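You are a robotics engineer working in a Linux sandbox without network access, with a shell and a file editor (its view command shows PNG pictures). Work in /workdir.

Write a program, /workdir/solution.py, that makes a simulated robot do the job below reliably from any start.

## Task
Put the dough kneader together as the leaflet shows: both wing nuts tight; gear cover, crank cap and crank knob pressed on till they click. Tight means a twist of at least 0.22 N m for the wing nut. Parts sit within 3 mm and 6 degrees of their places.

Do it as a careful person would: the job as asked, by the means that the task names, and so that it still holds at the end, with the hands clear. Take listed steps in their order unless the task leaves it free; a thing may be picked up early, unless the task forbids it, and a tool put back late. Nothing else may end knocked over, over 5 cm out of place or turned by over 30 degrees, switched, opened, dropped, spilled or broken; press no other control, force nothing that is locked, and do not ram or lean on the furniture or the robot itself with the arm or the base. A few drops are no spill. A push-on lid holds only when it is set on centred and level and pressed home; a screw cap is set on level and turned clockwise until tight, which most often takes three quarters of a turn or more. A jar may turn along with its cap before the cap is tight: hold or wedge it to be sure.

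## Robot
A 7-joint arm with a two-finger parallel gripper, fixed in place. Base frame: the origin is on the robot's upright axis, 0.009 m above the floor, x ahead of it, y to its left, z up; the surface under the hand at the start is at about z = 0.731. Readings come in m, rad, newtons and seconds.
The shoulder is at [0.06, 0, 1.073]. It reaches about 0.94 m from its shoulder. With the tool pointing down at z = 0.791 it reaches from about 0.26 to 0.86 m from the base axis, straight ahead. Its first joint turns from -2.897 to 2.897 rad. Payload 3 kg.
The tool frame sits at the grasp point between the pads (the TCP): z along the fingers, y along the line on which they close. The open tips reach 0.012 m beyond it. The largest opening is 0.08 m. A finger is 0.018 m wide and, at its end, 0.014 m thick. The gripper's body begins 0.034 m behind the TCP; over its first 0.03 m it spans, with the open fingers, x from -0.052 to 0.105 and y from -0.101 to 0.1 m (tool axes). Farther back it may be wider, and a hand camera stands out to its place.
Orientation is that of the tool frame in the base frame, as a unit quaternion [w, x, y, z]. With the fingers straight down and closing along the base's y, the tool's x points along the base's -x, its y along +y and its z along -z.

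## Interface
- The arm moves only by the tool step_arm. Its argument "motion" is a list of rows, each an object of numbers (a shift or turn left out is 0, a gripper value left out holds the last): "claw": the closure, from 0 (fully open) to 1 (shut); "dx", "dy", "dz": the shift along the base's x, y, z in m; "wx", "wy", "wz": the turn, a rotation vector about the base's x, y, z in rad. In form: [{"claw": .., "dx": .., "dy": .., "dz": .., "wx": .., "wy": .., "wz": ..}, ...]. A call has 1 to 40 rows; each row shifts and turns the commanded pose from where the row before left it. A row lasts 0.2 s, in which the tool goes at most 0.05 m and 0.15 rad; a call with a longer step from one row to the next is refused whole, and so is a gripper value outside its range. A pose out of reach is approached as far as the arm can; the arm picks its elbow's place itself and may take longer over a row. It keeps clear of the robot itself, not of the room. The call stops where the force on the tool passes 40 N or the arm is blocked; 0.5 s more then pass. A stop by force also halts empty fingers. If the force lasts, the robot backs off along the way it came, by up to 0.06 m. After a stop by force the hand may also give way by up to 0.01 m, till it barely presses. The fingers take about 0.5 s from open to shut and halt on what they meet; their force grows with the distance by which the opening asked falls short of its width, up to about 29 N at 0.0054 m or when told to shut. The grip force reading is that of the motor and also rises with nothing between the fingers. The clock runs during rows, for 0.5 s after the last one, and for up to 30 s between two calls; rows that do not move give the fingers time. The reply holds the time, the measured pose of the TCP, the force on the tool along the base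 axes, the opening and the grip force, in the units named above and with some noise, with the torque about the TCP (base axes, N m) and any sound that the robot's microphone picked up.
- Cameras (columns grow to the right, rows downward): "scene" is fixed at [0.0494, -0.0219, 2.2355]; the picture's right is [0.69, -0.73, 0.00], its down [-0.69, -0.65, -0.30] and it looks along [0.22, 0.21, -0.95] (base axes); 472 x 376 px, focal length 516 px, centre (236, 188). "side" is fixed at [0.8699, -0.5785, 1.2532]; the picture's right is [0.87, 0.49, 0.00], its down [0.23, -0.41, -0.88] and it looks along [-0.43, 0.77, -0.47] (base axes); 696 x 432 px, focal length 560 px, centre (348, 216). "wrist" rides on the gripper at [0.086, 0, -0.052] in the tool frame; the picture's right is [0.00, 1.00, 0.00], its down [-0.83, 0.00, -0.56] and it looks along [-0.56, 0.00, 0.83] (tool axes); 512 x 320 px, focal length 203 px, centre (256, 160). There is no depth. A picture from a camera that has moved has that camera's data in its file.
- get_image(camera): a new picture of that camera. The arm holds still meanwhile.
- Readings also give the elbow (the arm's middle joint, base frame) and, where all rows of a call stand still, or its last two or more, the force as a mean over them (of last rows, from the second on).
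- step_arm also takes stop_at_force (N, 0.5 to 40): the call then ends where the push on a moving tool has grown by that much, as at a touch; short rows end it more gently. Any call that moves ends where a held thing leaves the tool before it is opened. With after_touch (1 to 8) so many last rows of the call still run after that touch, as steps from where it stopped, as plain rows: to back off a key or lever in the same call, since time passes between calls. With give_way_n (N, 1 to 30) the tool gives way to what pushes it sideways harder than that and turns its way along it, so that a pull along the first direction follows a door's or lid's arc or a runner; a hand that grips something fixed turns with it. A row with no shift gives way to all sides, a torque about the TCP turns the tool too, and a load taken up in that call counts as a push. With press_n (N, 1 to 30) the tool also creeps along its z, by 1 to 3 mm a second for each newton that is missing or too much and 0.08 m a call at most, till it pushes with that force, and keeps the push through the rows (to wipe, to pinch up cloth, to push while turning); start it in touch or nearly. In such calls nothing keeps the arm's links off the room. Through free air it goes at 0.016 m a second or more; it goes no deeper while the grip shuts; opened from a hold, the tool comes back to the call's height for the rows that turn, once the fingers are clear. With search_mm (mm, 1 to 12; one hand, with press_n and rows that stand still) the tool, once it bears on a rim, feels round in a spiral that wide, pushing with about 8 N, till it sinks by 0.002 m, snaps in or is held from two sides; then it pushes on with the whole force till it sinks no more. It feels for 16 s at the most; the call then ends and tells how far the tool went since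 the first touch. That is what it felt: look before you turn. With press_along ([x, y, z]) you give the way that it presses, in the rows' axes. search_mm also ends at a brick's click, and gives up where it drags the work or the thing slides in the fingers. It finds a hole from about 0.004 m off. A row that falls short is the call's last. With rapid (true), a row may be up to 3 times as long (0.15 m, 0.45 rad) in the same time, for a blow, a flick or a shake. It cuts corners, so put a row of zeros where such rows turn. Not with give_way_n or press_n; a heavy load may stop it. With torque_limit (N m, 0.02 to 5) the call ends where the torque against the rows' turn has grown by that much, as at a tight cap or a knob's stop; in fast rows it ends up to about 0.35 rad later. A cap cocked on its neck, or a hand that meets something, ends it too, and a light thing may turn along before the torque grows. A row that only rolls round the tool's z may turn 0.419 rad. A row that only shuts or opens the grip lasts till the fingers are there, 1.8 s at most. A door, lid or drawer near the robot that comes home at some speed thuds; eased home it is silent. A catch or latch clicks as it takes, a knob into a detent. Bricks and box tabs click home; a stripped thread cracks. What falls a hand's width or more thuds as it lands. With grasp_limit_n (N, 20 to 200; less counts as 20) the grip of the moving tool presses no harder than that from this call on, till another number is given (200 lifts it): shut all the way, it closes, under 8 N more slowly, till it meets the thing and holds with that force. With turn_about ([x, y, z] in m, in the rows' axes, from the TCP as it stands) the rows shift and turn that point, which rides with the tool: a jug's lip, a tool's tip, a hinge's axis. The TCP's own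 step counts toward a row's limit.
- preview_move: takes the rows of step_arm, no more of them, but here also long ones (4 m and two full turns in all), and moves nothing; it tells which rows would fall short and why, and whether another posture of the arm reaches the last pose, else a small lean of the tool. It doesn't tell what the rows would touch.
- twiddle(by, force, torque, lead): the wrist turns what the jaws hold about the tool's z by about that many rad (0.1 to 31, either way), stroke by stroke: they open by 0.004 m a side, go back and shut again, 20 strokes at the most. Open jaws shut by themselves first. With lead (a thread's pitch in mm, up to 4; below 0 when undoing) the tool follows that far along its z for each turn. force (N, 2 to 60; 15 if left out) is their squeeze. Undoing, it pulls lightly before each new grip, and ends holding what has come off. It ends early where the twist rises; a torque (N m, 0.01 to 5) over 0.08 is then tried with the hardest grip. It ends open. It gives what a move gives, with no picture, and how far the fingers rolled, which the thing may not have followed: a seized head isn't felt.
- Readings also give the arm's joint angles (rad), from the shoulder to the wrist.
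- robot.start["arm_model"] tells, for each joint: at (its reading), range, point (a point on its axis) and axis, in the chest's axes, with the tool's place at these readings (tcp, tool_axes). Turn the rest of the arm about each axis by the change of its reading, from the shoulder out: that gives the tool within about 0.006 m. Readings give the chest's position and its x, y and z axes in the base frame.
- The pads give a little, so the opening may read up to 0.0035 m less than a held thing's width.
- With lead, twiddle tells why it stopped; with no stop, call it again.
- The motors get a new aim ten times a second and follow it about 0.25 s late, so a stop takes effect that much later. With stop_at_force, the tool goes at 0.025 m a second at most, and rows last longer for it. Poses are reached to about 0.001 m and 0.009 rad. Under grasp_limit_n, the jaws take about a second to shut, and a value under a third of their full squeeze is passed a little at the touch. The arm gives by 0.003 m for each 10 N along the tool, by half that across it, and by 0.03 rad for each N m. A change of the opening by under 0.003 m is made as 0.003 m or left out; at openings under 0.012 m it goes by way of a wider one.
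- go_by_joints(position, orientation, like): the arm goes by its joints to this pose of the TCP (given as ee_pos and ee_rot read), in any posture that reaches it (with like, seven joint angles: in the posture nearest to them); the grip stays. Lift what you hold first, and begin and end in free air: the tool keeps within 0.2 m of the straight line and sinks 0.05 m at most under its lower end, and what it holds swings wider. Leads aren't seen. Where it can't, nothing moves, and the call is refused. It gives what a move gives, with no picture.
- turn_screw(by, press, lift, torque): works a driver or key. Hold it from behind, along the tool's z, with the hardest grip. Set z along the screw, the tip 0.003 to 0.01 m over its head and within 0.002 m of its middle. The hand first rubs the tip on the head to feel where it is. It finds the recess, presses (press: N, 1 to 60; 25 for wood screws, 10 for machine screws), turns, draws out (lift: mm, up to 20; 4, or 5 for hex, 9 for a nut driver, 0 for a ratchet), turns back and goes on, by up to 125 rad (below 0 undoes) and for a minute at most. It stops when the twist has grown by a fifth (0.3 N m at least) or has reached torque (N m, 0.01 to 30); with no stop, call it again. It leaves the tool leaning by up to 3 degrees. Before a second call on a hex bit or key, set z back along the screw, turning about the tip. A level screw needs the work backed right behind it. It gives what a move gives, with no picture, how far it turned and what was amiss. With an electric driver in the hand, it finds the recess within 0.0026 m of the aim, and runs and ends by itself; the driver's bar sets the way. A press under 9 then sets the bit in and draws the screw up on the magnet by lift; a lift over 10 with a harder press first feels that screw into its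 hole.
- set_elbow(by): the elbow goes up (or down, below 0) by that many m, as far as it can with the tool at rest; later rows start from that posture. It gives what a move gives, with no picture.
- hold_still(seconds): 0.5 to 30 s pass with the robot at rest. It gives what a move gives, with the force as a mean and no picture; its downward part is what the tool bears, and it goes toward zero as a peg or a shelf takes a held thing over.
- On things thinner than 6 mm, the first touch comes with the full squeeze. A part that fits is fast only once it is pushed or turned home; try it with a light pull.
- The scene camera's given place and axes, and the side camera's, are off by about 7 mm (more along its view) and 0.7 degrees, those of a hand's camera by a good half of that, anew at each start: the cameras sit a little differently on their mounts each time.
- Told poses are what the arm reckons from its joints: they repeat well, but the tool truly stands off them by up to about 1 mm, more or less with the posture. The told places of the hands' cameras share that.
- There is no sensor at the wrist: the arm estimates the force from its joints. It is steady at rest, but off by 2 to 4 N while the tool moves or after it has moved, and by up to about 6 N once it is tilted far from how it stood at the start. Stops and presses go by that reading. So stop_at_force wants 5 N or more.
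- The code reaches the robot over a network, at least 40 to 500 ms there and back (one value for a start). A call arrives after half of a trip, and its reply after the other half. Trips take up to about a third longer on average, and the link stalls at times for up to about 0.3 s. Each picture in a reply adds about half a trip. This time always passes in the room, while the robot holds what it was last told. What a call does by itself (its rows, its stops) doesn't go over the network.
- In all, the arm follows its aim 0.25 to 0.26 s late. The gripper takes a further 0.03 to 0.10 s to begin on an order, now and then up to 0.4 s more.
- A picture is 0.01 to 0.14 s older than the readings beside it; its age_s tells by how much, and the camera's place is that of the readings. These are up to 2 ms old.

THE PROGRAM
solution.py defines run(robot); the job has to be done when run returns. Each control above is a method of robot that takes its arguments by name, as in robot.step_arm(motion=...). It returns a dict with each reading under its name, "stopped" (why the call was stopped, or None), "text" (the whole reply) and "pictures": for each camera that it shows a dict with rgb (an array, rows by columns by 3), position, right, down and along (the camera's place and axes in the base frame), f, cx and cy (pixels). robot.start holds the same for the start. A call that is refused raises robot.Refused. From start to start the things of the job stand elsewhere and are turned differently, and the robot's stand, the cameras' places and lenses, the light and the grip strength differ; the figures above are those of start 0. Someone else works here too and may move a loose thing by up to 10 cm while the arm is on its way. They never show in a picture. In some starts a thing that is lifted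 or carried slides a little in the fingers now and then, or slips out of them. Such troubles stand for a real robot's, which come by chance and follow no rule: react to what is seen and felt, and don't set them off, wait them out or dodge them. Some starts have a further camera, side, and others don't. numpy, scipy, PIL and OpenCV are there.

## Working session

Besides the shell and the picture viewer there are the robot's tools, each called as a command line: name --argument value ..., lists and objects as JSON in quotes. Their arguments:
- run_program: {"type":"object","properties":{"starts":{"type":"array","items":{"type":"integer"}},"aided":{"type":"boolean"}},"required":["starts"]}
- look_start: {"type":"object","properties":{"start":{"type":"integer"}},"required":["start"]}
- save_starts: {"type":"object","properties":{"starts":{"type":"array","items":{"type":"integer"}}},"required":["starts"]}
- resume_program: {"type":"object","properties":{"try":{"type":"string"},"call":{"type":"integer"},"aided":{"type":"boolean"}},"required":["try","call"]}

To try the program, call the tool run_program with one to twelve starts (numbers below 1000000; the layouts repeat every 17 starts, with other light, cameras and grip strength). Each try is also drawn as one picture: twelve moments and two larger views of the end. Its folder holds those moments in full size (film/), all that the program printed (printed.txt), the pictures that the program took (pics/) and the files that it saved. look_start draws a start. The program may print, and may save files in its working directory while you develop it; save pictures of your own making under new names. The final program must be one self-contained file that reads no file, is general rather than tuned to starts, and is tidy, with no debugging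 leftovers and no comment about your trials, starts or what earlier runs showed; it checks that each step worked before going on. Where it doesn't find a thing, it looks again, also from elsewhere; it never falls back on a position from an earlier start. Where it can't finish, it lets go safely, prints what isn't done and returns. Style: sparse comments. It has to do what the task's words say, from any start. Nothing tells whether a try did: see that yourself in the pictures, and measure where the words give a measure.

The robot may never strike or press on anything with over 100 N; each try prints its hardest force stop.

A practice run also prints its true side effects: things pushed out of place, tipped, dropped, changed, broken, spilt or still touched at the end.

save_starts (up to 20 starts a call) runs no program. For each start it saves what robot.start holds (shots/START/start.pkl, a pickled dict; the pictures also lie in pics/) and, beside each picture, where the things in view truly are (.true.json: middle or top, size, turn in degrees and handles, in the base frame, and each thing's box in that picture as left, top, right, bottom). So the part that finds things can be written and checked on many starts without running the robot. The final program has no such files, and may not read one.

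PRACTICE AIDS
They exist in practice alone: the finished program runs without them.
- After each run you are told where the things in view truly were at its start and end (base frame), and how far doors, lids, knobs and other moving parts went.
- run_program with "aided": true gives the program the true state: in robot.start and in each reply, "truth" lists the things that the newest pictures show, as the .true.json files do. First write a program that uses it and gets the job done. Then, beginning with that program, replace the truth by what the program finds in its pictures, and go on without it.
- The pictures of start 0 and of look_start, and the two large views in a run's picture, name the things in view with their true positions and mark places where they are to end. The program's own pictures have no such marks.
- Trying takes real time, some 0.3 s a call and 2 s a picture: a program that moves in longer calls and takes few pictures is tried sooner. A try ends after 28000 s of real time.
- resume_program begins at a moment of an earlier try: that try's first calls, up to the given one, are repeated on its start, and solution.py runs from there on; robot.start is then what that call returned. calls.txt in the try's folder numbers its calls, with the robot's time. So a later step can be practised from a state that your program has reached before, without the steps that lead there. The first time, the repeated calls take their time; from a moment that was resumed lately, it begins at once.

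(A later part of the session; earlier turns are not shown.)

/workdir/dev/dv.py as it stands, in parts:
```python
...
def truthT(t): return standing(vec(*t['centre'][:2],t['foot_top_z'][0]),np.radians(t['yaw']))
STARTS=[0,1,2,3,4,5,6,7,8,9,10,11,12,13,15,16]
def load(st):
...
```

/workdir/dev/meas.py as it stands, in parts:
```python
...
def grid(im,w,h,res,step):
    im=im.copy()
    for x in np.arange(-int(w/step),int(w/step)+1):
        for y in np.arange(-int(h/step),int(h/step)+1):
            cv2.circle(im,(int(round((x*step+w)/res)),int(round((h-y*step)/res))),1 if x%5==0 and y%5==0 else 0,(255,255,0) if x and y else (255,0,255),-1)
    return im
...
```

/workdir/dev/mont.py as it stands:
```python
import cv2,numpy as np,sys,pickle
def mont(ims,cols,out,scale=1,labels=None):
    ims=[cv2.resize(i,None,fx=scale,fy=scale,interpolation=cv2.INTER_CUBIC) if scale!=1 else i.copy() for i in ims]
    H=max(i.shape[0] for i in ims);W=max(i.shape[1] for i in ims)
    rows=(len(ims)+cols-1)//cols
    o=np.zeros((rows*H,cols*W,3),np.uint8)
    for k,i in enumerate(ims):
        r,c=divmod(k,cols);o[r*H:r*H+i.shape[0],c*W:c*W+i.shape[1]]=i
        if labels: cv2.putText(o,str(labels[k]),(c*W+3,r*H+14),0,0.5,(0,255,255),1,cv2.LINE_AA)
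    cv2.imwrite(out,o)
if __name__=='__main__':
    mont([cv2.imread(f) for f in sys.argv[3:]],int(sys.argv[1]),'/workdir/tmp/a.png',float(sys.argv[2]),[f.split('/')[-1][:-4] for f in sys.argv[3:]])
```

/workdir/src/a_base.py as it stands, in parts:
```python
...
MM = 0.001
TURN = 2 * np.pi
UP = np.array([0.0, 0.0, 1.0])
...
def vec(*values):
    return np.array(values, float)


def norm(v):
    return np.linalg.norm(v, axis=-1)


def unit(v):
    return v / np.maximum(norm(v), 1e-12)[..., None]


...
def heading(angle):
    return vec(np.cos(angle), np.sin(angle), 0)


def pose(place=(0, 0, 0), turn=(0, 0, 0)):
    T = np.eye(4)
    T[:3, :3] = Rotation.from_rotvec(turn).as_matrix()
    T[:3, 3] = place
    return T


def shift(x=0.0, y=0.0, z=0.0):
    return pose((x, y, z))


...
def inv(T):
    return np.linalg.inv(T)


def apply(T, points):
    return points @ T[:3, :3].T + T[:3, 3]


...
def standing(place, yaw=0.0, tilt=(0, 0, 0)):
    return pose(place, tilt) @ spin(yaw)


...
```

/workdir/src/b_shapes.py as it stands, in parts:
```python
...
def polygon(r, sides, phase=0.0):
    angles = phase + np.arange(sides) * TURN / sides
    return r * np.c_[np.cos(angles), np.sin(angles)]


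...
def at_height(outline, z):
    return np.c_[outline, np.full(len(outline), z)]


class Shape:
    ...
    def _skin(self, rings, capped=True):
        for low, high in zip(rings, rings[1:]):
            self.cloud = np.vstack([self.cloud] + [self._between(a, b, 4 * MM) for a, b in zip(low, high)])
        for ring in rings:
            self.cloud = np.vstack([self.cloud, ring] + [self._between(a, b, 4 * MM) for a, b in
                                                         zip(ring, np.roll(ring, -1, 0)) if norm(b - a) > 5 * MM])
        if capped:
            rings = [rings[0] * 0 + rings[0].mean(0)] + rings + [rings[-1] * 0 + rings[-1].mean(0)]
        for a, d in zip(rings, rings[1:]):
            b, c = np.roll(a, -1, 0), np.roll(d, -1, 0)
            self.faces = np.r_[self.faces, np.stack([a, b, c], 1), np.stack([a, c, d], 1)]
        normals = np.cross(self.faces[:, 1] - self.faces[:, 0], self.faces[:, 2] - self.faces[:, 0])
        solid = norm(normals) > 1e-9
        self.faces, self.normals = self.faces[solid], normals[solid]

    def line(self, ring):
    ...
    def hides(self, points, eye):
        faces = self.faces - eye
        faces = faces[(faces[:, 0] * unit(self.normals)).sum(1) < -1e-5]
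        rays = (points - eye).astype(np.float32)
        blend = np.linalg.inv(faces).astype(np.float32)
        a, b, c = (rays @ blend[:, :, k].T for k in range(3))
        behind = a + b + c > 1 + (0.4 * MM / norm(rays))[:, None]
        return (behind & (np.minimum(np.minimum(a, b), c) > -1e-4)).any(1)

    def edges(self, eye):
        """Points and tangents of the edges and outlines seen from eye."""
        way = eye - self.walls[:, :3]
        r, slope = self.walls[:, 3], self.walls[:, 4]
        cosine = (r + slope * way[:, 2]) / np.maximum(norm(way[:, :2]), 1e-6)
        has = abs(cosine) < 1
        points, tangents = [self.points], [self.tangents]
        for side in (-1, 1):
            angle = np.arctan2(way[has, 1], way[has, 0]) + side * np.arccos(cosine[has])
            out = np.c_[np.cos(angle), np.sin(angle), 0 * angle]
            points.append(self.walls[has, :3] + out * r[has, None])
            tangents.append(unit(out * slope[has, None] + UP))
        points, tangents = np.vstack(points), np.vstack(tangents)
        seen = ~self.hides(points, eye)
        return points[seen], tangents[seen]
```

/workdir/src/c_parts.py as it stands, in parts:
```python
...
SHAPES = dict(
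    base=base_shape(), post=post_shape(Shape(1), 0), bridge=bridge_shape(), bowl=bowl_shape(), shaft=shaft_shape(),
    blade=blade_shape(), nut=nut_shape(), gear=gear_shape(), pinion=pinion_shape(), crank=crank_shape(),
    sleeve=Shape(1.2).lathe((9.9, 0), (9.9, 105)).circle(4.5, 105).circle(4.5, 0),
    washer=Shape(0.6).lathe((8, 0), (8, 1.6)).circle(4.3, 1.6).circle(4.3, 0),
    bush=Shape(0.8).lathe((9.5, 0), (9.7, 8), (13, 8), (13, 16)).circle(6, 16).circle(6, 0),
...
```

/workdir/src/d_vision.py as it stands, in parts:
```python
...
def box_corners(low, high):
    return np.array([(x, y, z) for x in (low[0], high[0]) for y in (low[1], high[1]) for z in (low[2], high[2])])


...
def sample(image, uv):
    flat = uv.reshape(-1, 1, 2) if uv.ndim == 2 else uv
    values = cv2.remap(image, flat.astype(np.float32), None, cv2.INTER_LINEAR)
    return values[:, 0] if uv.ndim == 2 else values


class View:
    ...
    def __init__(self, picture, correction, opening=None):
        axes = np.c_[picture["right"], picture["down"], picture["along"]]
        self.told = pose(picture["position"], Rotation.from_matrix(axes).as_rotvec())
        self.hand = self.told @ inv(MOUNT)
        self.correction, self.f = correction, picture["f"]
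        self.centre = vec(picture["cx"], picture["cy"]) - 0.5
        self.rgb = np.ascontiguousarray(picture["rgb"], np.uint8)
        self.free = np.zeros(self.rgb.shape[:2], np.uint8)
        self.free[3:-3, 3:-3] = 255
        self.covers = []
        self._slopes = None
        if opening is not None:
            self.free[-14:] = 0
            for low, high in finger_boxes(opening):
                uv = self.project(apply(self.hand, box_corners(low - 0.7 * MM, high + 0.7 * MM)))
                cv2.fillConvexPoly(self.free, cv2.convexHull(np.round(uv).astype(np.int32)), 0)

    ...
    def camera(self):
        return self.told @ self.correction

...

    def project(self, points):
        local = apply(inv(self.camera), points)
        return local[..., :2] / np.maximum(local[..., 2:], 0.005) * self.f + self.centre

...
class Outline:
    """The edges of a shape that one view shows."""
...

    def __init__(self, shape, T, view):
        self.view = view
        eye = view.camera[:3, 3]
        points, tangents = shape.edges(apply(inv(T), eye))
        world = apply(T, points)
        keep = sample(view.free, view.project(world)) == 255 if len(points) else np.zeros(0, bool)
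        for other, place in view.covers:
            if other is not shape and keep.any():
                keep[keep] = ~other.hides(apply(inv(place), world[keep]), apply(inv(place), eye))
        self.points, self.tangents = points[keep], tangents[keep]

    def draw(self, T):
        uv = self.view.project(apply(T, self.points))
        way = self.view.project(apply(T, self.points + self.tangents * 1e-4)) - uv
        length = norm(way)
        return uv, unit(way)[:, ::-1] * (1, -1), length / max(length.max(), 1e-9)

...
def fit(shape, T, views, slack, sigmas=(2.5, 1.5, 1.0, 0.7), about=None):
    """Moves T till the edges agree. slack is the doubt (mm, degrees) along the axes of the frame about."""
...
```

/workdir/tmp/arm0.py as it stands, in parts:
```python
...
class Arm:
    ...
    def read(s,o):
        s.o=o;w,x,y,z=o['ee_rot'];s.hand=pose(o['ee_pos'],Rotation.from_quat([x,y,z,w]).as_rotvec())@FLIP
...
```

View /workdir/tmp/a.png

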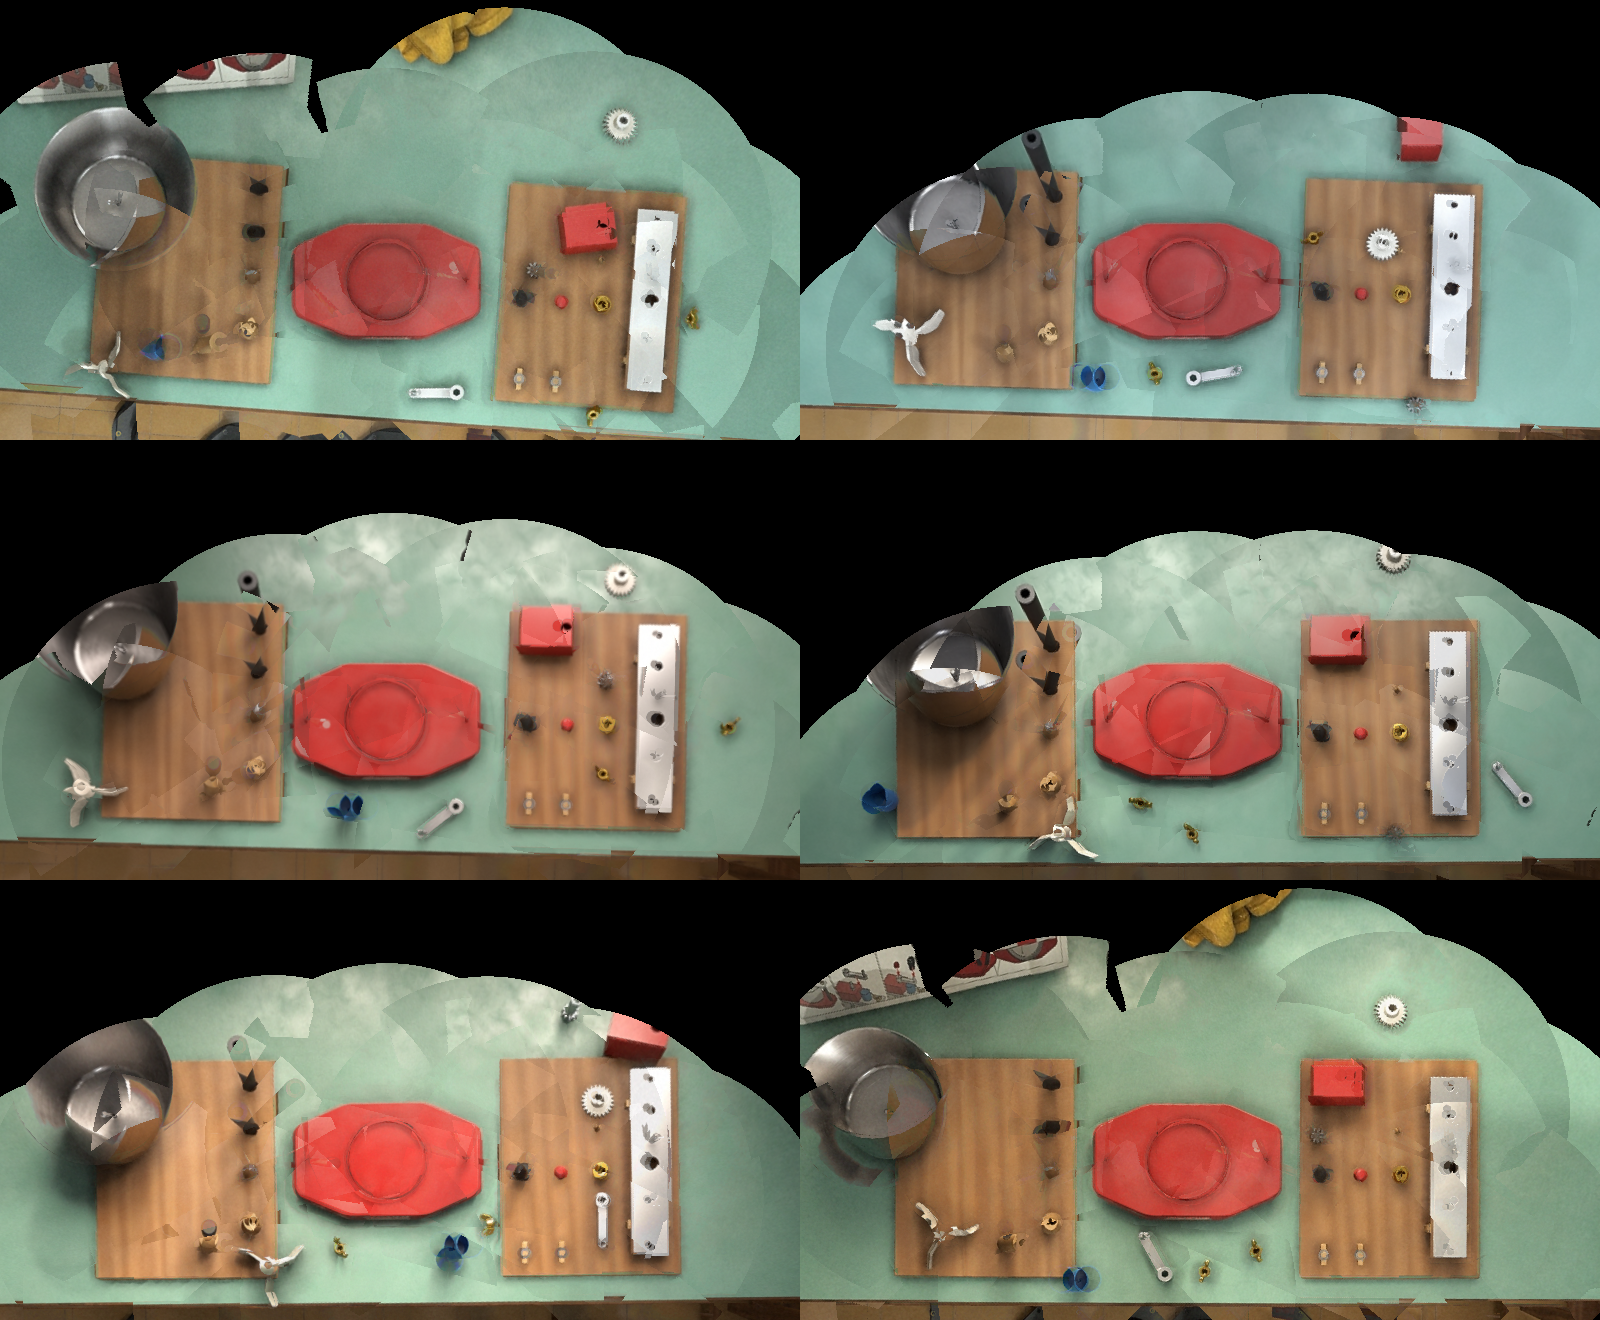

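```bash
cd /workdir && cat >> dev/dv.py <<'EOF'
NAMES={'dough blade':'blade','post washer':'washer','steel pinion':'pinion','water dripper':'dripper','gear cover':'cover','brass bush':'bush','large gear':'gear','breaker rod':'rod','drive shaft':'shaft','pillar sleeve':'sleeve','kneader base':'base','kneader crank':'crank','kneader bowl':'bowl','kneader bridge':'bridge','wing nut':'nut','crank knob':'knob','crank cap':'cap'}
def truth_parts(th):
    out=[]
    for t in th:
        n=NAMES[t['name']];c=SHAPES[n].cloud;m=(c.min(0)+c.max(0))/2;T=truthT(t)@shift(-m[0],-m[1])
        if not any(a==n and norm(T[:3,3]-b[:3,3])<.01 for a,b,_ in out): out.append((n,T,t))
    return out
EOF
cat > tmp/e2.py <<'EOF'
import sys;sys.path.insert(0,'/workdir/dev')
from dv import *
from collections import defaultdict
S=defaultdict(list);Z=defaultdict(list)
for st in STARTS:
    V,T,th,C=load(st);B=T['kneader base']
    ref=np.median(np.log(np.array([v.rgb[80:300:4,::4].mean(-1) for v in V[:14]])+8))
    P=truth_parts(th)+[('cap',T['brass bush']@shift(-.058),0),('knob',T['brass bush']@shift(-.118),0)]
    for n,X,t in P:
        Z[n].append(int(round((X[2,3]-B[2,3])*1000)))
        if n in('cap','knob'): X,_=fit(SHAPES[n],X,V[:14],(9,9,.1,.1,.1,.1),(4,3,2,1))
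        px=[]
        for v in V[:14]:
            if unit(v.camera[:3,3]-X[:3,3])[2]<.65: continue
            m=np.zeros(v.free.shape,np.uint8)
            for f in np.round(v.project(apply(X,SHAPES[n].faces))*8).astype(np.int32): cv2.fillConvexPoly(m,f,255,8,3)
            m=cv2.erode(m,np.ones((2,2)))&v.free;px.append(v.rgb[m>0])
        if not px: print('unseen',st,n);continue
        l=np.log(np.vstack(px)+8.);f=np.c_[l[:,0]-l[:,1],l[:,1]-l[:,2],l.max(1)-ref]
        if len(f): S[n].append(f[np.random.randint(len(f),size=300)])
    for n,p in (('table',(0,.13,0)),('board',(-.3,-.03,.008))):
        px=[sample(v.rgb,v.project(apply(B,vec(*p))[None]))[0] for v in V[:14] if sample(v.free,v.project(apply(B,vec(*p))[None]))[0]==255]
        l=np.log(np.array(px)+8.);S[n].append(np.c_[l[:,0]-l[:,1],l[:,1]-l[:,2],l.max(1)-ref])
for n in S:
    f=np.vstack(S[n]);print(f'{n:8}',*np.percentile(f,(10,30,50,70,90),0).T,sorted(set(Z[n])))
print(th[0])
EOF
python3 tmp/e2.py
```

```text
base     [0.38 0.69 0.86 0.96 1.1 ] [0.   0.05 0.08 0.1  0.16] [0.09 0.29 0.39 0.48 0.6 ] [0]
bowl     [-0.02  0.01  0.04  0.09  0.24] [-0.02  0.02  0.06  0.09  0.28] [-0.72 -0.4  -0.18  0.01  0.39] [-10, 8]
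shaft    [0.   0.13 0.24 0.31 0.43] [0.03 0.14 0.24 0.33 0.43] [-0.35 -0.19 -0.11 -0.    0.25] [8]
blade    [-0.04  0.    0.04  0.08  0.17] [0.03 0.07 0.11 0.15 0.22] [-0.34 -0.    0.21  0.42  0.63] [-9, -6, -2, -1, 8]
sleeve   [-0.05  0.02  0.07  0.15  0.25] [0.   0.05 0.1  0.16 0.26] [-1.31 -1.13 -0.99 -0.76 -0.3 ] [8]
bridge   [-0.04 -0.01  0.    0.03  0.1 ] [-0.03  0.    0.01  0.04  0.1 ] [0.08 0.39 0.49 0.58 0.7 ] [20]
washer   [0.01 0.06 0.11 0.16 0.22] [0.02 0.08 0.14 0.21 0.31] [-0.19  0.07  0.25  0.4   0.55] [16]
bush     [0.07 0.19 0.26 0.33 0.55] [0.36 0.62 0.75 0.87 1.32] [-0.83 -0.1   0.18  0.37  0.63] [8]
gear     [-0.05 -0.01  0.01  0.04  0.1 ] [0.01 0.04 0.07 0.1  0.16] [-0.18  0.32  0.49  0.6   0.69] [0, 8]
pinion   [-0.2  -0.08  0.02  0.14  0.27] [0.02 0.08 0.12 0.17 0.29] [-0.5  -0.23 -0.09  0.05  0.36] [0, 8]
crank    [-0.13 -0.03  0.    0.03  0.11] [-0.02  0.    0.03  0.07  0.16] [-0.28  0.12  0.37  0.51  0.66] [0, 8]
rod      [-0.02  0.07  0.18  0.25  0.32] [0.01 0.08 0.25 0.38 0.47] [-0.85 -0.51 -0.26 -0.05  0.3 ] [8]
dripper  [-0.92 -0.69 -0.57 -0.43 -0.25] [-0.58 -0.47 -0.38 -0.31 -0.19] [-0.82 -0.54 -0.27 -0.01  0.28] [0, 8]
nut      [-0.09  0.04  0.13  0.21  0.33] [0.25 0.49 0.65 0.85 1.25] [-0.76 -0.34 -0.09  0.15  0.49] [-4, 0, 8]
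cap      [0.48 0.74 0.9  1.   1.16] [0.03 0.08 0.13 0.24 0.43] [-0.31  0.15  0.33  0.46  0.56] [8]
knob     [-0.04  0.02  0.06  0.13  0.25] [-0.02  0.02  0.06  0.12  0.23] [-1.12 -0.87 -0.62 -0.43 -0.1 ] [8]
table    [-0.26 -0.23 -0.18 -0.15 -0.1 ] [0.06 0.11 0.12 0.13 0.19] [0.19 0.26 0.33 0.42 0.49] []
board    [0.22 0.26 0.29 0.33 0.37] [0.25 0.29 0.33 0.36 0.42] [-0.11  0.04  0.15  0.25  0.33] []
cover    [0.42 0.53 0.73 1.04 1.15] [0.15 0.16 0.18 0.24 0.28] [-0.25 -0.05  0.47  0.54  0.67] [0]
{'name': 'kneader base', 'centre': [0.359, -0.315, 0.817], 'size': [0.28, 0.17, 0.143], 'yaw': -120.0, 'tilt': 0, 'foot_top_z': [0.746, 0.889]}
```

```bash
cd /workdir && cat > tmp/e3.py <<'EOF'
import sys;sys.path.insert(0,'/workdir/dev')
from dv import *
I=[]
for st in range(17):
    s=pickle.load(open(f'shots/{st}/start.pkl','rb'));I.append(s['pictures']['wrist']['rgb'][:,:,::-1]);print(st,s['ee_pos'],s['ee_rot'],s['joint angles'],list(s['pictures']),s['chest position'])
mont(I,6,'tmp/a.png',.5,list(range(17)))
print(s['arm_model'])
EOF
python3 tmp/e3.py
```

```text
0 [0.4622, 0.2377, 1.0509] [0.0, 0.0, 1.0, 0.0] [0.527, -0.216, 0.005, 2.367, 0.002, 0.99, 0.532] ['scene', 'wrist', 'side'] [-0.0001, -0.0001, 1.0732]
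1 [0.4168, 0.0054, 1.0593] [0.0, 0.001, 1.0, 0.0] [0.009, -0.588, 0.007, 2.669, 0.005, 1.061, 0.012] ['scene', 'wrist', 'side'] [-0.0001, 0.0002, 1.073]
2 [0.35, 0.4362, 1.0362] [-0.001, -0.002, 1.0, -0.002] [0.981, -0.031, 0.003, 2.199, 0.0, 0.976, 0.981] ['scene', 'wrist', 'side'] [-0.0, -0.0001, 1.073]
3 [0.3711, 0.0649, 1.0846] [0.001, -0.001, 1.0, 0.001] [0.447, -0.775, -0.215, 2.71, -0.161, 1.197, 0.349] ['scene', 'wrist', 'side'] [-0.0, 0.0, 1.0729]
4 [0.39, 0.1297, 1.0529] [-0.002, 0.001, 1.0, 0.002] [0.476, -0.59, -0.099, 2.684, -0.059, 1.049, 0.424] ['scene', 'wrist', 'side'] [-0.0, 0.0, 1.073]
5 [0.5257, -0.0107, 1.0857] [-0.001, -0.001, 1.0, 0.0] [-0.007, -0.255, -0.016, 2.313, -0.005, 1.086, -0.021] ['scene', 'wrist', 'side'] [-0.0001, 0.0001, 1.0729]
6 [0.393, 0.3988, 0.9835] [0.0, 0.0, 1.0, 0.0] [0.86, 0.028, 0.014, 2.278, 0.0, 0.836, 0.874] ['scene', 'wrist', 'side'] [0.0, 0.0, 1.0731]
7 [0.2627, -0.3548, 0.9996] [0.0, 0.0, 1.0, 0.0] [-1.012, -0.323, -0.04, 2.616, -0.016, 0.846, -1.038] ['scene', 'wrist', 'side'] [0.0001, -0.0001, 1.0732]
8 [0.325, 0.4552, 1.0987] [0.0, 0.0, 1.0, 0.001] [1.044, -0.084, 0.0, 2.094, 0.002, 1.129, 1.042] ['scene', 'wrist', 'side'] [0.0, -0.0, 1.0731]
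9 [0.4805, 0.1582, 1.0152] [0.0, -0.001, 1.0, 0.0] [0.346, -0.223, 0.014, 2.473, 0.003, 0.892, 0.356] ['scene', 'wrist', 'side'] [-0.0001, -0.0001, 1.073]
10 [0.423, 0.1841, 1.0477] [0.0, 0.0, 1.0, 0.0] [0.466, -0.401, 0.003, 2.552, 0.002, 0.991, 0.468] ['scene', 'wrist', 'side'] [0.0003, 0.0001, 1.0731]
11 [0.4121, -0.2736, 1.0545] [0.0, 0.0, 1.0, 0.0] [0.251, -0.442, -0.855, 2.412, -0.377, 1.063, -0.363] ['scene', 'wrist', 'side'] [-0.0002, -0.0001, 1.0731]
12 [0.4772, 0.0853, 1.0861] [-0.001, 0.0, 1.0, 0.0] [0.188, -0.38, 0.012, 2.429, 0.005, 1.093, 0.197] ['scene', 'wrist', 'side'] [0.0, 0.0001, 1.0729]
13 [0.4665, 0.1277, 1.0256] [0.0, 0.0, 1.0, 0.0] [0.298, -0.309, 0.005, 2.529, 0.002, 0.922, 0.304] ['scene', 'wrist', 'side'] [0.0, -0.0001, 1.073]
14 [0.3947, 0.2822, 1.0333] [-0.001, 0.0, 1.0, 0.0] [0.698, -0.283, 0.003, 2.482, 0.002, 0.944, 0.698] ['scene', 'wrist', 'side'] [0.0001, -0.0001, 1.073]
15 [0.5387, -0.0542, 1.0283] [-0.001, 0.0, 1.0, 0.0] [0.134, -0.148, -0.243, 2.351, -0.044, 0.935, -0.08] ['scene', 'wrist', 'side'] [0.0001, 0.0, 1.0729]
16 [0.3813, -0.2969, 1.0111] [0.0, 0.001, 1.0, 0.001] [0.213, -0.421, -0.937, 2.496, -0.415, 0.948, -0.426] ['scene', 'wrist', 'side'] [-0.0, -0.0, 1.0729]
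{'at': [0.21328, -0.42097, -0.93794, 2.49669, -0.41626, 0.94789, -0.42656], 'range': [[-2.86234, 2.86234], [-1.72788, 1.72788], [-2.86234, 2.86234], [0.10472, 3.03687], [-2.86234, 2.86234], [-0.57596, 3.12414], [-3.64774, 2.07694]], 'point': [[0.06, 0.0, 0.0], [0.06, 0.0, 0.0], [-0.0662, -0.0273, 0.2884], [-0.0086, -0.0829, 0.3083], [0.3014, -0.2606, 0.1453], [0.3014, -0.2606, 0.1453], [0.3814, -0.2969, 0.0382]], 'axis': [[0.0, 0.0, 1.0], [-0.2117, 0.9773, 0.0], [-0.3994, -0.0865, 0.9127], [0.594, 0.7339, 0.3295], [0.739, -0.3359, -0.584], [0.4147, 0.9099, 0.0015], [-0.0002, 0.0017, -1.0]], 'slides': [False, False, False, False, False, False, False], 'tcp': [0.3814, -0.2968, -0.0618], 'tool_axes': [[-1.0, 0.001, 0.0002], [0.001, 1.0, 0.0017], [-0.0002, 0.0017, -1.0]]}
```

View /workdir/tmp/a.png

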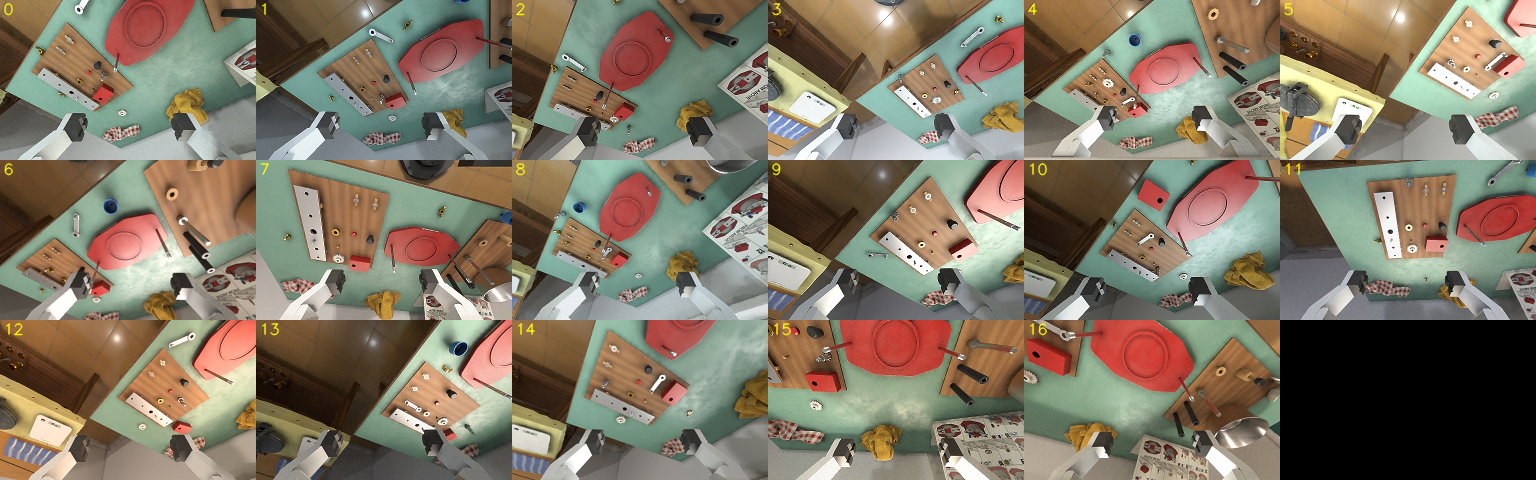

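```bash
cd /workdir && python3 - <<'EOF'
s=open('src/c_parts.py').read()
s+='''

class Kind:
    """period: the turn that leaves it alike (0 if round). spots: balls (x, z, r) that show its tint."""

    def __init__(self, name, tint, period, spots, floors=(0, 8)):
        self.name, self.shape, self.tint, self.period = name, SHAPES[name], tint, period
        self.spots = np.array([(x, 0, z) for x, z, _ in spots]) * MM
        self.blob = np.mean([r for _, _, r in spots]) * MM
        self.middle = self.spots.mean(0)
        self.floors = np.array(floors) * MM
        self.size = norm(self.shape.cloud - self.middle).max()
        self.span = norm((self.shape.cloud - self.middle)[:, :2]).max()


KINDS = {kind.name: kind for kind in (
    Kind("base", "red", np.pi, [(0, 19, 80)], (-30, -20, -10, 0, 10, 20, 30)),
    Kind("bridge", "white", TURN, [(0, 8, 28)], (0, 8, 20)),
    Kind("bowl", "steel", 0, [(0, 80, 70)]),
    Kind("cover", "red", TURN, [(11, 20, 26)]),
    Kind("sleeve", "black", 0, [(0, 20, 8), (0, 60, 8), (0, 95, 8)]),
    Kind("dripper", "blue", 0, [(0, 32, 14)], (0, 8, 16)),
    Kind("gear", "white", TURN / 22, [(0, 8, 20)]),
    Kind("blade", "white", TURN / 3, [(0, 36, 11)]),
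    Kind("crank", "white", TURN, [(32, 6, 7)]),
    Kind("knob", "black", 0, [(0, 22, 11)]),
    Kind("bush", "brass", 0, [(0, 12, 11)]),
    Kind("cap", "red", 0, [(0, 7, 7)]),
    Kind("nut", "brass", np.pi, [(0, 8, 8)]),
    Kind("rod", "black", 0, [(0, 73, 7)]),
    Kind("shaft", "steel", TURN / 6, [(0, 24, 8), (0, 126, 5)]),
    Kind("pinion", "steel", TURN / 10, [(0, 14, 10), (0, 40, 6)]),
    Kind("washer", "steel", 0, [(0, 1, 7)], (0, 8, 16)),
)}
'''
open('src/c_parts.py','w').write(s)
EOF
cat > src/e_find.py <<'EOF'


# ---------------------------------------------------------------- searching pictures

def ramp(values, low, high):
    return np.clip((values - low) / (high - low), 0, 1)


def tint_map(view, tint):
    """From 0 to 1 for each pixel: how well its colour agrees with the tint."""
    if tint not in view.tints:
        r, g, b = cv2.split(np.log(cv2.GaussianBlur(view.rgb, (0, 0), 0.6) + np.float32(8)))
        warm, yellow, light = r - g, g - b, np.maximum(np.maximum(r, g), b) - np.median(g[::4, ::4])
        if tint == "red":
            agrees = ramp(warm - yellow, 0.15, 0.35) * ramp(warm, 0.2, 0.45)
        elif tint == "brass":
            agrees = ramp(yellow - warm, 0.15, 0.35) * ramp(yellow, 0.3, 0.5)
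        elif tint == "blue":
            agrees = ramp(-yellow, 0.05, 0.25) * ramp(-warm, 0.15, 0.35)
        elif tint == "black":
            agrees = ramp(-light, 0.1, 0.6) * ramp(-np.hypot(warm, yellow - 0.05), -0.45, -0.25)
        else:
            agrees = ramp(-np.hypot(warm - 0.06, 0.7 * (yellow - 0.08)), -0.22, -0.1)
            agrees = agrees * ramp(light, -0.1, 0.3) if tint == "white" else agrees
        view.tints[tint] = (agrees * 255).astype(np.uint8)
    return view.tints[tint] / np.float32(255)


def silhouette(view, placed):
    mask = np.zeros_like(view.free)
    for shape, T in placed:
        faces = apply(T, shape.faces)
        ahead = (apply(inv(view.camera), faces)[..., 2] > 0.02).all(1)
        for face in np.round(view.project(faces[ahead]) * 8).astype(np.int32):
            cv2.fillConvexPoly(mask, face, 255, cv2.LINE_8, 3)
    return mask


def worth(view, points):
    """How well the view shows these places: near and steep is best."""
    way = view.camera[:3, 3] - points
    return (sample(view.free, view.project(points)) == 255) * np.maximum(way[..., 2], 0) / norm(way) ** 3


def best_views(views, kind, place, count):
    around = place + at_height(polygon(kind.span, 6), 0)
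    merits = [worth(view, np.r_[around, [place]]).sum() for view in views]
    return [views[k] for k in np.argsort(merits)[::-1][:count] if merits[k] > 0]


def likely_places(kind, views, grid, heights):
    """The places of a level grid above which the kind's tint shows, best first."""
    cell = norm(grid[0, 1] - grid[0, 0])
    total, weights = np.zeros((2, len(heights)) + grid.shape[:2])
    for view in views:
        agrees = tint_map(view, kind.tint) * (view.unexplained() > 0)
        if kind.tint in ("white", "steel") and kind.blob < 25 * MM:
            busy = np.sqrt(sum((slope ** 2).sum(-1) for slope in view.slopes))
            agrees = agrees * ramp(cv2.GaussianBlur(busy, (0, 0), 2.5), 2, 8)
        for k, height in enumerate(heights):
            weight = worth(view, grid + UP * height)
            total[k] += weight * sample(agrees, view.project(grid + UP * height))
            weights[k] += weight
    shares = total / (weights + 1)
    blobs = [cv2.GaussianBlur(share, (0, 0), 0.6 * kind.blob / cell)
             - 0.7 * cv2.GaussianBlur(share, (0, 0), 1.3 * kind.span / cell) for share in shares]
    merit = np.prod(np.maximum(blobs, 0), 0) ** (1 / len(heights))
    peaks = (merit == maximum_filter(merit, int(2 * kind.blob / cell) + 3)) & (merit > 0.02)
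    return grid[peaks][np.argsort(-merit[peaks])]


def edge_maps(view, low, high, slop):
    """For eight directions: whether an edge lies within slop pixels, in a window of the picture."""
    gx, gy = (slope[low[1]:high[1], low[0]:high[0]] for slope in view.slopes)
    xx, xy, yy = ((a * b).sum(-1) for a, b in ((gx, gx), (gx, gy), (gy, gy)))
    maps = []
    for angle in np.arange(8) * np.pi / 8:
        c, s = np.float32(heading(angle)[:2])
        across = xx * c * c + 2 * xy * c * s + yy * s * s
        quality = across / (4 * (xx + yy) - 3 * across + 16)
        maps.append(cv2.GaussianBlur(cv2.dilate(quality, np.ones((2 * int(slop) + 1,) * 2)), (0, 0), 0.4 + slop / 2))
    maps = np.array(maps)
    return maps - 0.5 * maps.mean(0)


def scan(kind, poses, shifts, views, slop):
    """Tries every pose at every shift and gives each pose at its best shift, best first."""
    totals, counts = np.zeros((len(poses), len(shifts))), np.full(len(poses), 8.0)
    middle = apply(poses[0], kind.middle)
    room = box_corners(middle + shifts.min(0) - kind.size, middle + shifts.max(0) + kind.size)
    for view in views:
        corners = np.clip(view.project(room), 0, view.free.shape[::-1]).astype(int)
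        low, high = corners.min(0), corners.max(0)
        if (high - low).min() < 6:
            continue
        maps = edge_maps(view, low, high, slop * view.f / norm(view.camera[:3, 3] - middle))
        for k, T in enumerate(poses):
            line = Outline(kind.shape, T, view, most=140)
            if len(line.points) > 5:
                _, normals, weight = line.draw(T)
                ways = np.round(np.arctan2(normals[:, 1], normals[:, 0]) * 8 / np.pi).astype(int) % 8
                uv = view.project(apply(T, line.points) + shifts[:, None])
                uv = np.clip(uv - low + 0.5, 0, high - low - 1).astype(int)
                totals[k] += maps[ways, uv[..., 1], uv[..., 0]] @ weight
                counts[k] += weight.sum()
    return [pose(shifts[totals[k].argmax()]) @ poses[k] for k in np.argsort(-totals.max(1) / counts)]


def tint_share(kind, T, views):
    masks = [(silhouette(view, [(kind.shape, T)]) & view.free) > 0 for view in views]
    return sum(tint_map(view, kind.tint)[mask].sum() for view, mask in zip(views, masks)) / (np.sum(masks) + 1)


def identify(kind, place, views, rest=np.eye(4)):
    """The best pose of the kind near a place on the table, and its merit."""
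    rest = pose(-apply(rest, kind.middle) * (1, 1, 0)) @ rest
    views = best_views(views, kind, place + apply(rest, kind.middle), 4)
    span = norm(apply(rest, kind.shape.cloud)[:, :2]).max()
    step = np.clip(span / 14, 1.2 * MM, 6 * MM)
    period = kind.period if abs(rest[2, 2]) > 0.99 else TURN
    turns = max(1, int(np.ceil(period * span / step / 2.5)))
    poses = [standing(place, k * period / turns) @ rest for k in range(turns)]
    across = np.arange(-7, 8) * step
    shifts = np.array([(x, y, z) for x in across for y in across for z in kind.floors])
    tries = []
    for T in scan(kind, poses, shifts, views, step / 2)[:2]:
        about = pose(apply(T, kind.middle))
        T, _ = fit(kind.shape, T, views, (9, 9, 4, 2, 2, 15), (1.5 + step / 2 / MM, 1 + step / 3 / MM), about)
        tries.append(fit(kind.shape, T, views, (4, 4, 3, 3, 3, 9), (1.5, 1, 0.7, 0.7), about))
    T, edges = max(tries, key=lambda result: result[1])
    return T, edges, tint_share(kind, T, views)
EOF
python3 - <<'EOF'
s=open('/workdir/src/d_vision.py').read()
s=s.replace('''        self.covers = []
''','''        self.covers, self.tints, self._shadows = [], {}, {}
''')
s=s.replace('''    def project(self, points):''','''    def unexplained(self):
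        """The free pixels that show no known thing."""
        mask = self.free.copy()
        for shape, T in self.covers:
            if T.tobytes() not in self._shadows:
                self._shadows[T.tobytes()] = np.flatnonzero(cv2.dilate(silhouette(self, [(shape, T)]), np.ones((3, 3))))
            mask.flat[self._shadows[T.tobytes()]] = 0
        return mask

    def project(self, points):''')
s=s.replace('''    def __init__(self, shape, T, view):''','''    def __init__(self, shape, T, view, most=2000):''')
s=s.replace('shape.edges(apply(inv(T), eye))','shape.edges(apply(inv(T), eye), most)')
s=s.replace('if other is not shape and keep.any():','if keep.any():')
open('/workdir/src/d_vision.py','w').write(s)
s=open('/workdir/src/b_shapes.py').read()
s=s.replace('def edges(self, eye):','def edges(self, eye, most):')
s=s.replace('''        points, tangents = np.vstack(points), np.vstack(tangents)
''','''        stride = 1 + sum(map(len, points)) // most
        points, tangents = np.vstack(points)[::stride], np.vstack(tangents)[::stride]
''')
s=s.replace('''        faces = self.faces - eye
        faces = faces[(faces[:, 0] * unit(self.normals)).sum(1) < -1e-5]
        rays = (points - eye).astype(np.float32)
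''','''        rays = (points - eye).astype(np.float32)
        spans = (self.bounds - eye)[:, None] / (rays + 1e-9)
        if not (spans.min(0).max(1) < np.minimum(spans.max(0).min(1), 1)).any():
            return np.zeros(len(points), bool)
        faces = self.faces[((self.faces[:, 0] - eye) * self.normals).sum(1) < -1e-5] - eye
''')
s=s.replace('''        self.faces, self.normals = self.faces[solid], normals[solid]
''','''        self.faces, self.normals = self.faces[solid], unit(normals[solid])
        self.bounds = np.array([self.cloud.min(0), self.cloud.max(0)])
''')
open('/workdir/src/b_shapes.py','w').write(s)
EOF
cat > tmp/e4.py <<'EOF'
import sys;sys.path.insert(0,'/workdir/dev')
from dv import *
cv2.setNumThreads(1)
def one(st):
    out=[];V,T,th,C=load(st);B=T['kneader base'];V=V[:14];TP=truth_parts(th)+[('cap',T['brass bush']@shift(-.058),0),('knob',T['brass bush']@shift(-.118),0)]
    x,y=np.meshgrid(np.arange(-.62,.66,.003),np.arange(.42,-.24,-.003));G=apply(B,np.dstack([x,y,x*0])).astype(np.float32)
    cov=[(SHAPES['base'],B)]
    for v in V: v.covers=cov
    for n,k in list(KINDS.items())[1:]:
        t0=time.process_time();P=likely_places(k,V,G,k.spots[:,2]+(k.floors.max() if n in('washer','bridge') else .005));t1=time.process_time()
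        R=[identify(k,p,V) for p in P[:5]];t2=time.process_time()
        c=2 if n in('nut','sleeve','washer') else 1
        s=''
        for X,e,t in R:
            d=min([norm((X[:3,3]-Y[:3,3])[:2]) for m,Y,_ in TP if m==n]+[1]);s+=f" {e:.2f}/{t:.2f}"+(f'*{d*1000:.0f}' if d<.015 else '  ')
        for X,e,t in sorted(R,key=lambda r:-r[1]*min(1,r[2]/.3))[:c]: cov.append((k.shape,X))
        out.append((n,st,s+f'  t {t1-t0:.1f} {t2-t1:.1f}'))
    return out
from multiprocessing import Pool
R=sum(Pool(2).map(one,eval(sys.argv[1])),[])
for r in sorted(R): print(*r)
EOF
time python3 tmp/e4.py 0,3,9,13
```

```text
blade 0  0.39/0.40   0.36/0.37   0.30/0.57   0.30/0.39   0.32/0.57    t 0.2 0.7
blade 3  0.75/0.63*1 0.37/0.40   0.39/0.63   0.37/0.58   0.32/0.36    t 0.2 1.1
blade 9  0.77/0.83*4 0.37/0.30   0.37/0.41   0.40/0.19   0.37/0.35    t 0.2 0.8
blade 13  0.71/0.68*5 0.32/0.34   0.42/0.14   0.27/0.37   0.40/0.10    t 0.2 0.9
bowl 0  0.76/0.91*1 0.20/0.60   0.24/0.77   0.34/0.56   0.23/0.31    t 0.2 0.3
bowl 3  0.74/0.74*2 0.16/0.64   0.14/0.54   0.38/0.81   0.36/0.67    t 0.2 0.3
bowl 9  0.71/0.81*1 0.14/0.93   0.15/0.43   0.40/0.84   0.34/0.82    t 0.2 0.3
bowl 13  0.76/0.91*2 0.14/0.92   0.20/0.71   0.38/0.84   0.25/0.46    t 0.2 0.3
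bridge 0  0.64/0.83   0.93/0.89*1 0.48/0.37   0.56/0.49   0.48/0.42    t 0.2 3.2
bridge 3  0.65/0.75   0.60/0.66   0.54/0.53   0.47/0.39   0.59/0.45    t 0.2 4.0
bridge 9  0.64/0.65   0.90/0.67*0 0.28/0.41   0.47/0.38   0.40/0.45    t 0.2 4.3
bridge 13  0.58/0.68   0.89/0.75*0 0.30/0.17   0.35/0.41   0.41/0.53    t 0.2 4.3
bush 0  0.86/0.93*0 0.46/0.42   0.44/0.50   0.39/0.97   0.37/0.63    t 0.2 0.2
bush 3  0.86/0.88*1 0.45/0.47   0.42/0.60   0.37/0.88   0.41/0.74    t 0.1 0.2
bush 9  0.84/0.68*1 0.36/0.59   0.37/0.92   0.45/0.44   0.44/0.90    t 0.2 0.2
bush 13  0.37/0.70   0.35/0.72   0.81/0.50*1 0.48/0.93   0.37/0.86    t 0.2 0.2
cap 0  0.83/0.86*2 0.57/0.48   0.28/0.54   0.43/0.20   0.51/0.51    t 0.2 0.2
cap 3  0.86/0.90*3 0.59/0.52   0.54/0.44   0.45/0.36   0.58/0.36    t 0.2 0.2
cap 9  0.80/0.85*2 0.51/0.47   0.61/0.54   0.47/0.41   0.55/0.37    t 0.1 0.2
cap 13  0.77/0.78*2 0.56/0.58   0.49/0.44   0.41/0.33   0.42/0.47    t 0.2 0.2
cover 0  0.92/0.98   0.58/0.26   0.54/0.20   0.45/0.12   0.48/0.16    t 0.2 1.2
cover 3  0.91/0.90   0.46/0.22   0.57/0.22   0.49/0.16   0.46/0.33    t 0.2 1.7
cover 9  0.89/0.91   0.46/0.28   0.54/0.24   0.53/0.18   0.40/0.06    t 0.1 1.6
cover 13  0.86/0.76   0.44/0.21   0.52/0.18   0.51/0.16   0.47/0.17    t 0.2 1.4
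crank 0  0.78/0.68*1 0.78/0.68*1 0.49/0.86   0.54/0.59   0.48/0.65    t 0.2 1.6
crank 3  0.47/0.13   0.55/0.66   0.55/0.66   0.77/0.56*1 0.77/0.56*1  t 0.2 2.0
crank 9  0.53/0.19   0.48/0.31   0.47/0.05   0.48/0.48   0.48/0.37    t 0.2 1.6
crank 13  0.78/0.63*1 0.55/0.59   0.40/0.52   0.45/0.76   0.44/0.70    t 0.2 2.2
dripper 0  0.91/0.82*2 0.41/0.05    t 0.1 0.1
dripper 3  0.90/0.91*1 0.40/0.03   0.44/0.02    t 0.2 0.1
dripper 9  0.81/0.78*1 0.39/0.01   0.44/0.02    t 0.1 0.1
dripper 13  0.86/0.74*0 0.37/0.03    t 0.2 0.1
gear 0  0.50/0.65*1 0.27/0.53   0.25/0.53   0.22/0.36   0.26/0.48    t 0.2 0.5
gear 3  0.59/0.76*1 0.27/0.57   0.32/0.57   0.23/0.33   0.29/0.41    t 0.2 0.7
gear 9  0.44/0.69*1 0.32/0.47   0.31/0.39   0.29/0.45   0.32/0.34    t 0.2 0.6
gear 13  0.46/0.83*0 0.32/0.38   0.36/0.36   0.27/0.48   0.23/0.41    t 0.2 0.7
knob 0  0.82/0.69*3 0.38/0.29   0.41/0.45   0.25/0.61   0.28/0.37    t 0.1 0.2
knob 3  0.86/0.77*3 0.35/0.39   0.36/0.15   0.23/0.21   0.23/0.37    t 0.1 0.1
knob 9  0.84/0.69*2 0.37/0.33   0.19/0.88   0.17/0.73   0.18/0.85    t 0.1 0.1
knob 13  0.29/0.41   0.19/0.89   0.83/0.44*2 0.33/0.37   0.34/0.39    t 0.1 0.2
nut 0  0.65/0.76*3 0.42/0.59   0.40/0.51   0.35/0.91   0.45/0.41    t 0.2 1.1
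nut 3  0.65/0.78   0.65/0.69*1 0.37/0.55   0.35/0.89   0.45/0.52    t 0.2 1.3
nut 9  0.60/0.74*1 0.61/0.70*1 0.38/0.78   0.42/0.50   0.36/0.71    t 0.2 1.3
nut 13  0.37/0.51   0.57/0.63*1 0.37/0.21   0.34/0.94   0.39/0.53    t 0.2 1.2
pinion 0  0.44/0.65*1 0.38/0.76   0.46/0.70   0.40/0.76   0.30/0.82    t 0.4 0.7
pinion 3  0.20/0.71   0.47/0.56*0 0.40/0.79   0.39/0.90   0.24/0.70    t 0.3 0.9
pinion 9  0.42/0.57*1 0.38/0.75   0.34/0.80   0.36/0.75   0.34/0.93    t 0.3 0.9
pinion 13  0.37/0.56   0.37/0.56   0.34/0.90   0.28/0.66   0.28/0.86    t 0.3 0.6
rod 0  0.65/0.50*2 0.30/0.68   0.48/0.18   0.32/0.54   0.18/0.60    t 0.2 0.2
rod 3  0.69/0.61*2 0.30/0.14   0.22/0.52   0.36/0.23   0.40/0.16    t 0.2 0.2
rod 9  0.09/0.61   0.23/0.11   0.10/0.63   0.36/0.11   0.32/0.24    t 0.2 0.2
rod 13  0.13/0.12   0.29/0.45   0.26/0.65   0.33/0.42   0.44/0.19    t 0.2 0.2
shaft 0  0.79/0.40*0 0.36/0.52   0.54/0.80   0.26/0.42   0.25/0.52    t 0.4 0.5
shaft 3  0.72/0.44*1 0.30/0.64   0.36/0.91   0.41/0.91   0.28/0.70    t 0.3 0.6
shaft 9  0.73/0.39*1 0.25/0.74   0.41/0.95   0.35/0.78   0.46/0.88    t 0.3 0.5
shaft 13  0.25/0.77   0.32/0.73   0.31/0.92   0.31/0.78   0.56/0.84    t 0.3 0.3
sleeve 0  0.91/0.86*2 0.85/0.85*1 0.30/0.64   0.32/0.18   0.46/0.26    t 0.4 0.2
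sleeve 3  0.87/0.88*1 0.88/0.88*1 0.31/0.31   0.25/0.48   0.21/0.52    t 0.5 0.2
sleeve 9  0.85/0.72*1 0.88/0.69*1 0.28/0.24   0.14/0.80   0.10/0.78    t 0.4 0.2
sleeve 13  0.86/0.53*1 0.23/0.52   0.88/0.51*2 0.22/0.51   0.21/0.46    t 0.4 0.2
washer 0  0.82/0.94*0 0.84/0.90*0 0.36/0.35   0.36/0.76   0.48/0.93    t 0.2 0.3
washer 3  0.86/0.97*0 0.83/0.99*0 0.24/0.95   0.45/0.17   0.37/0.38    t 0.2 0.3
washer 9  0.56/0.82   0.54/0.68   0.79/0.81*0 0.79/0.82*0 0.45/0.98    t 0.2 0.3
washer 13  0.49/0.37   0.38/0.98   0.45/0.99   0.79/0.69*1 0.47/0.07    t 0.2 0.2
real	0m34.463s
user	1m4.839s
sys	0m0.889s
```

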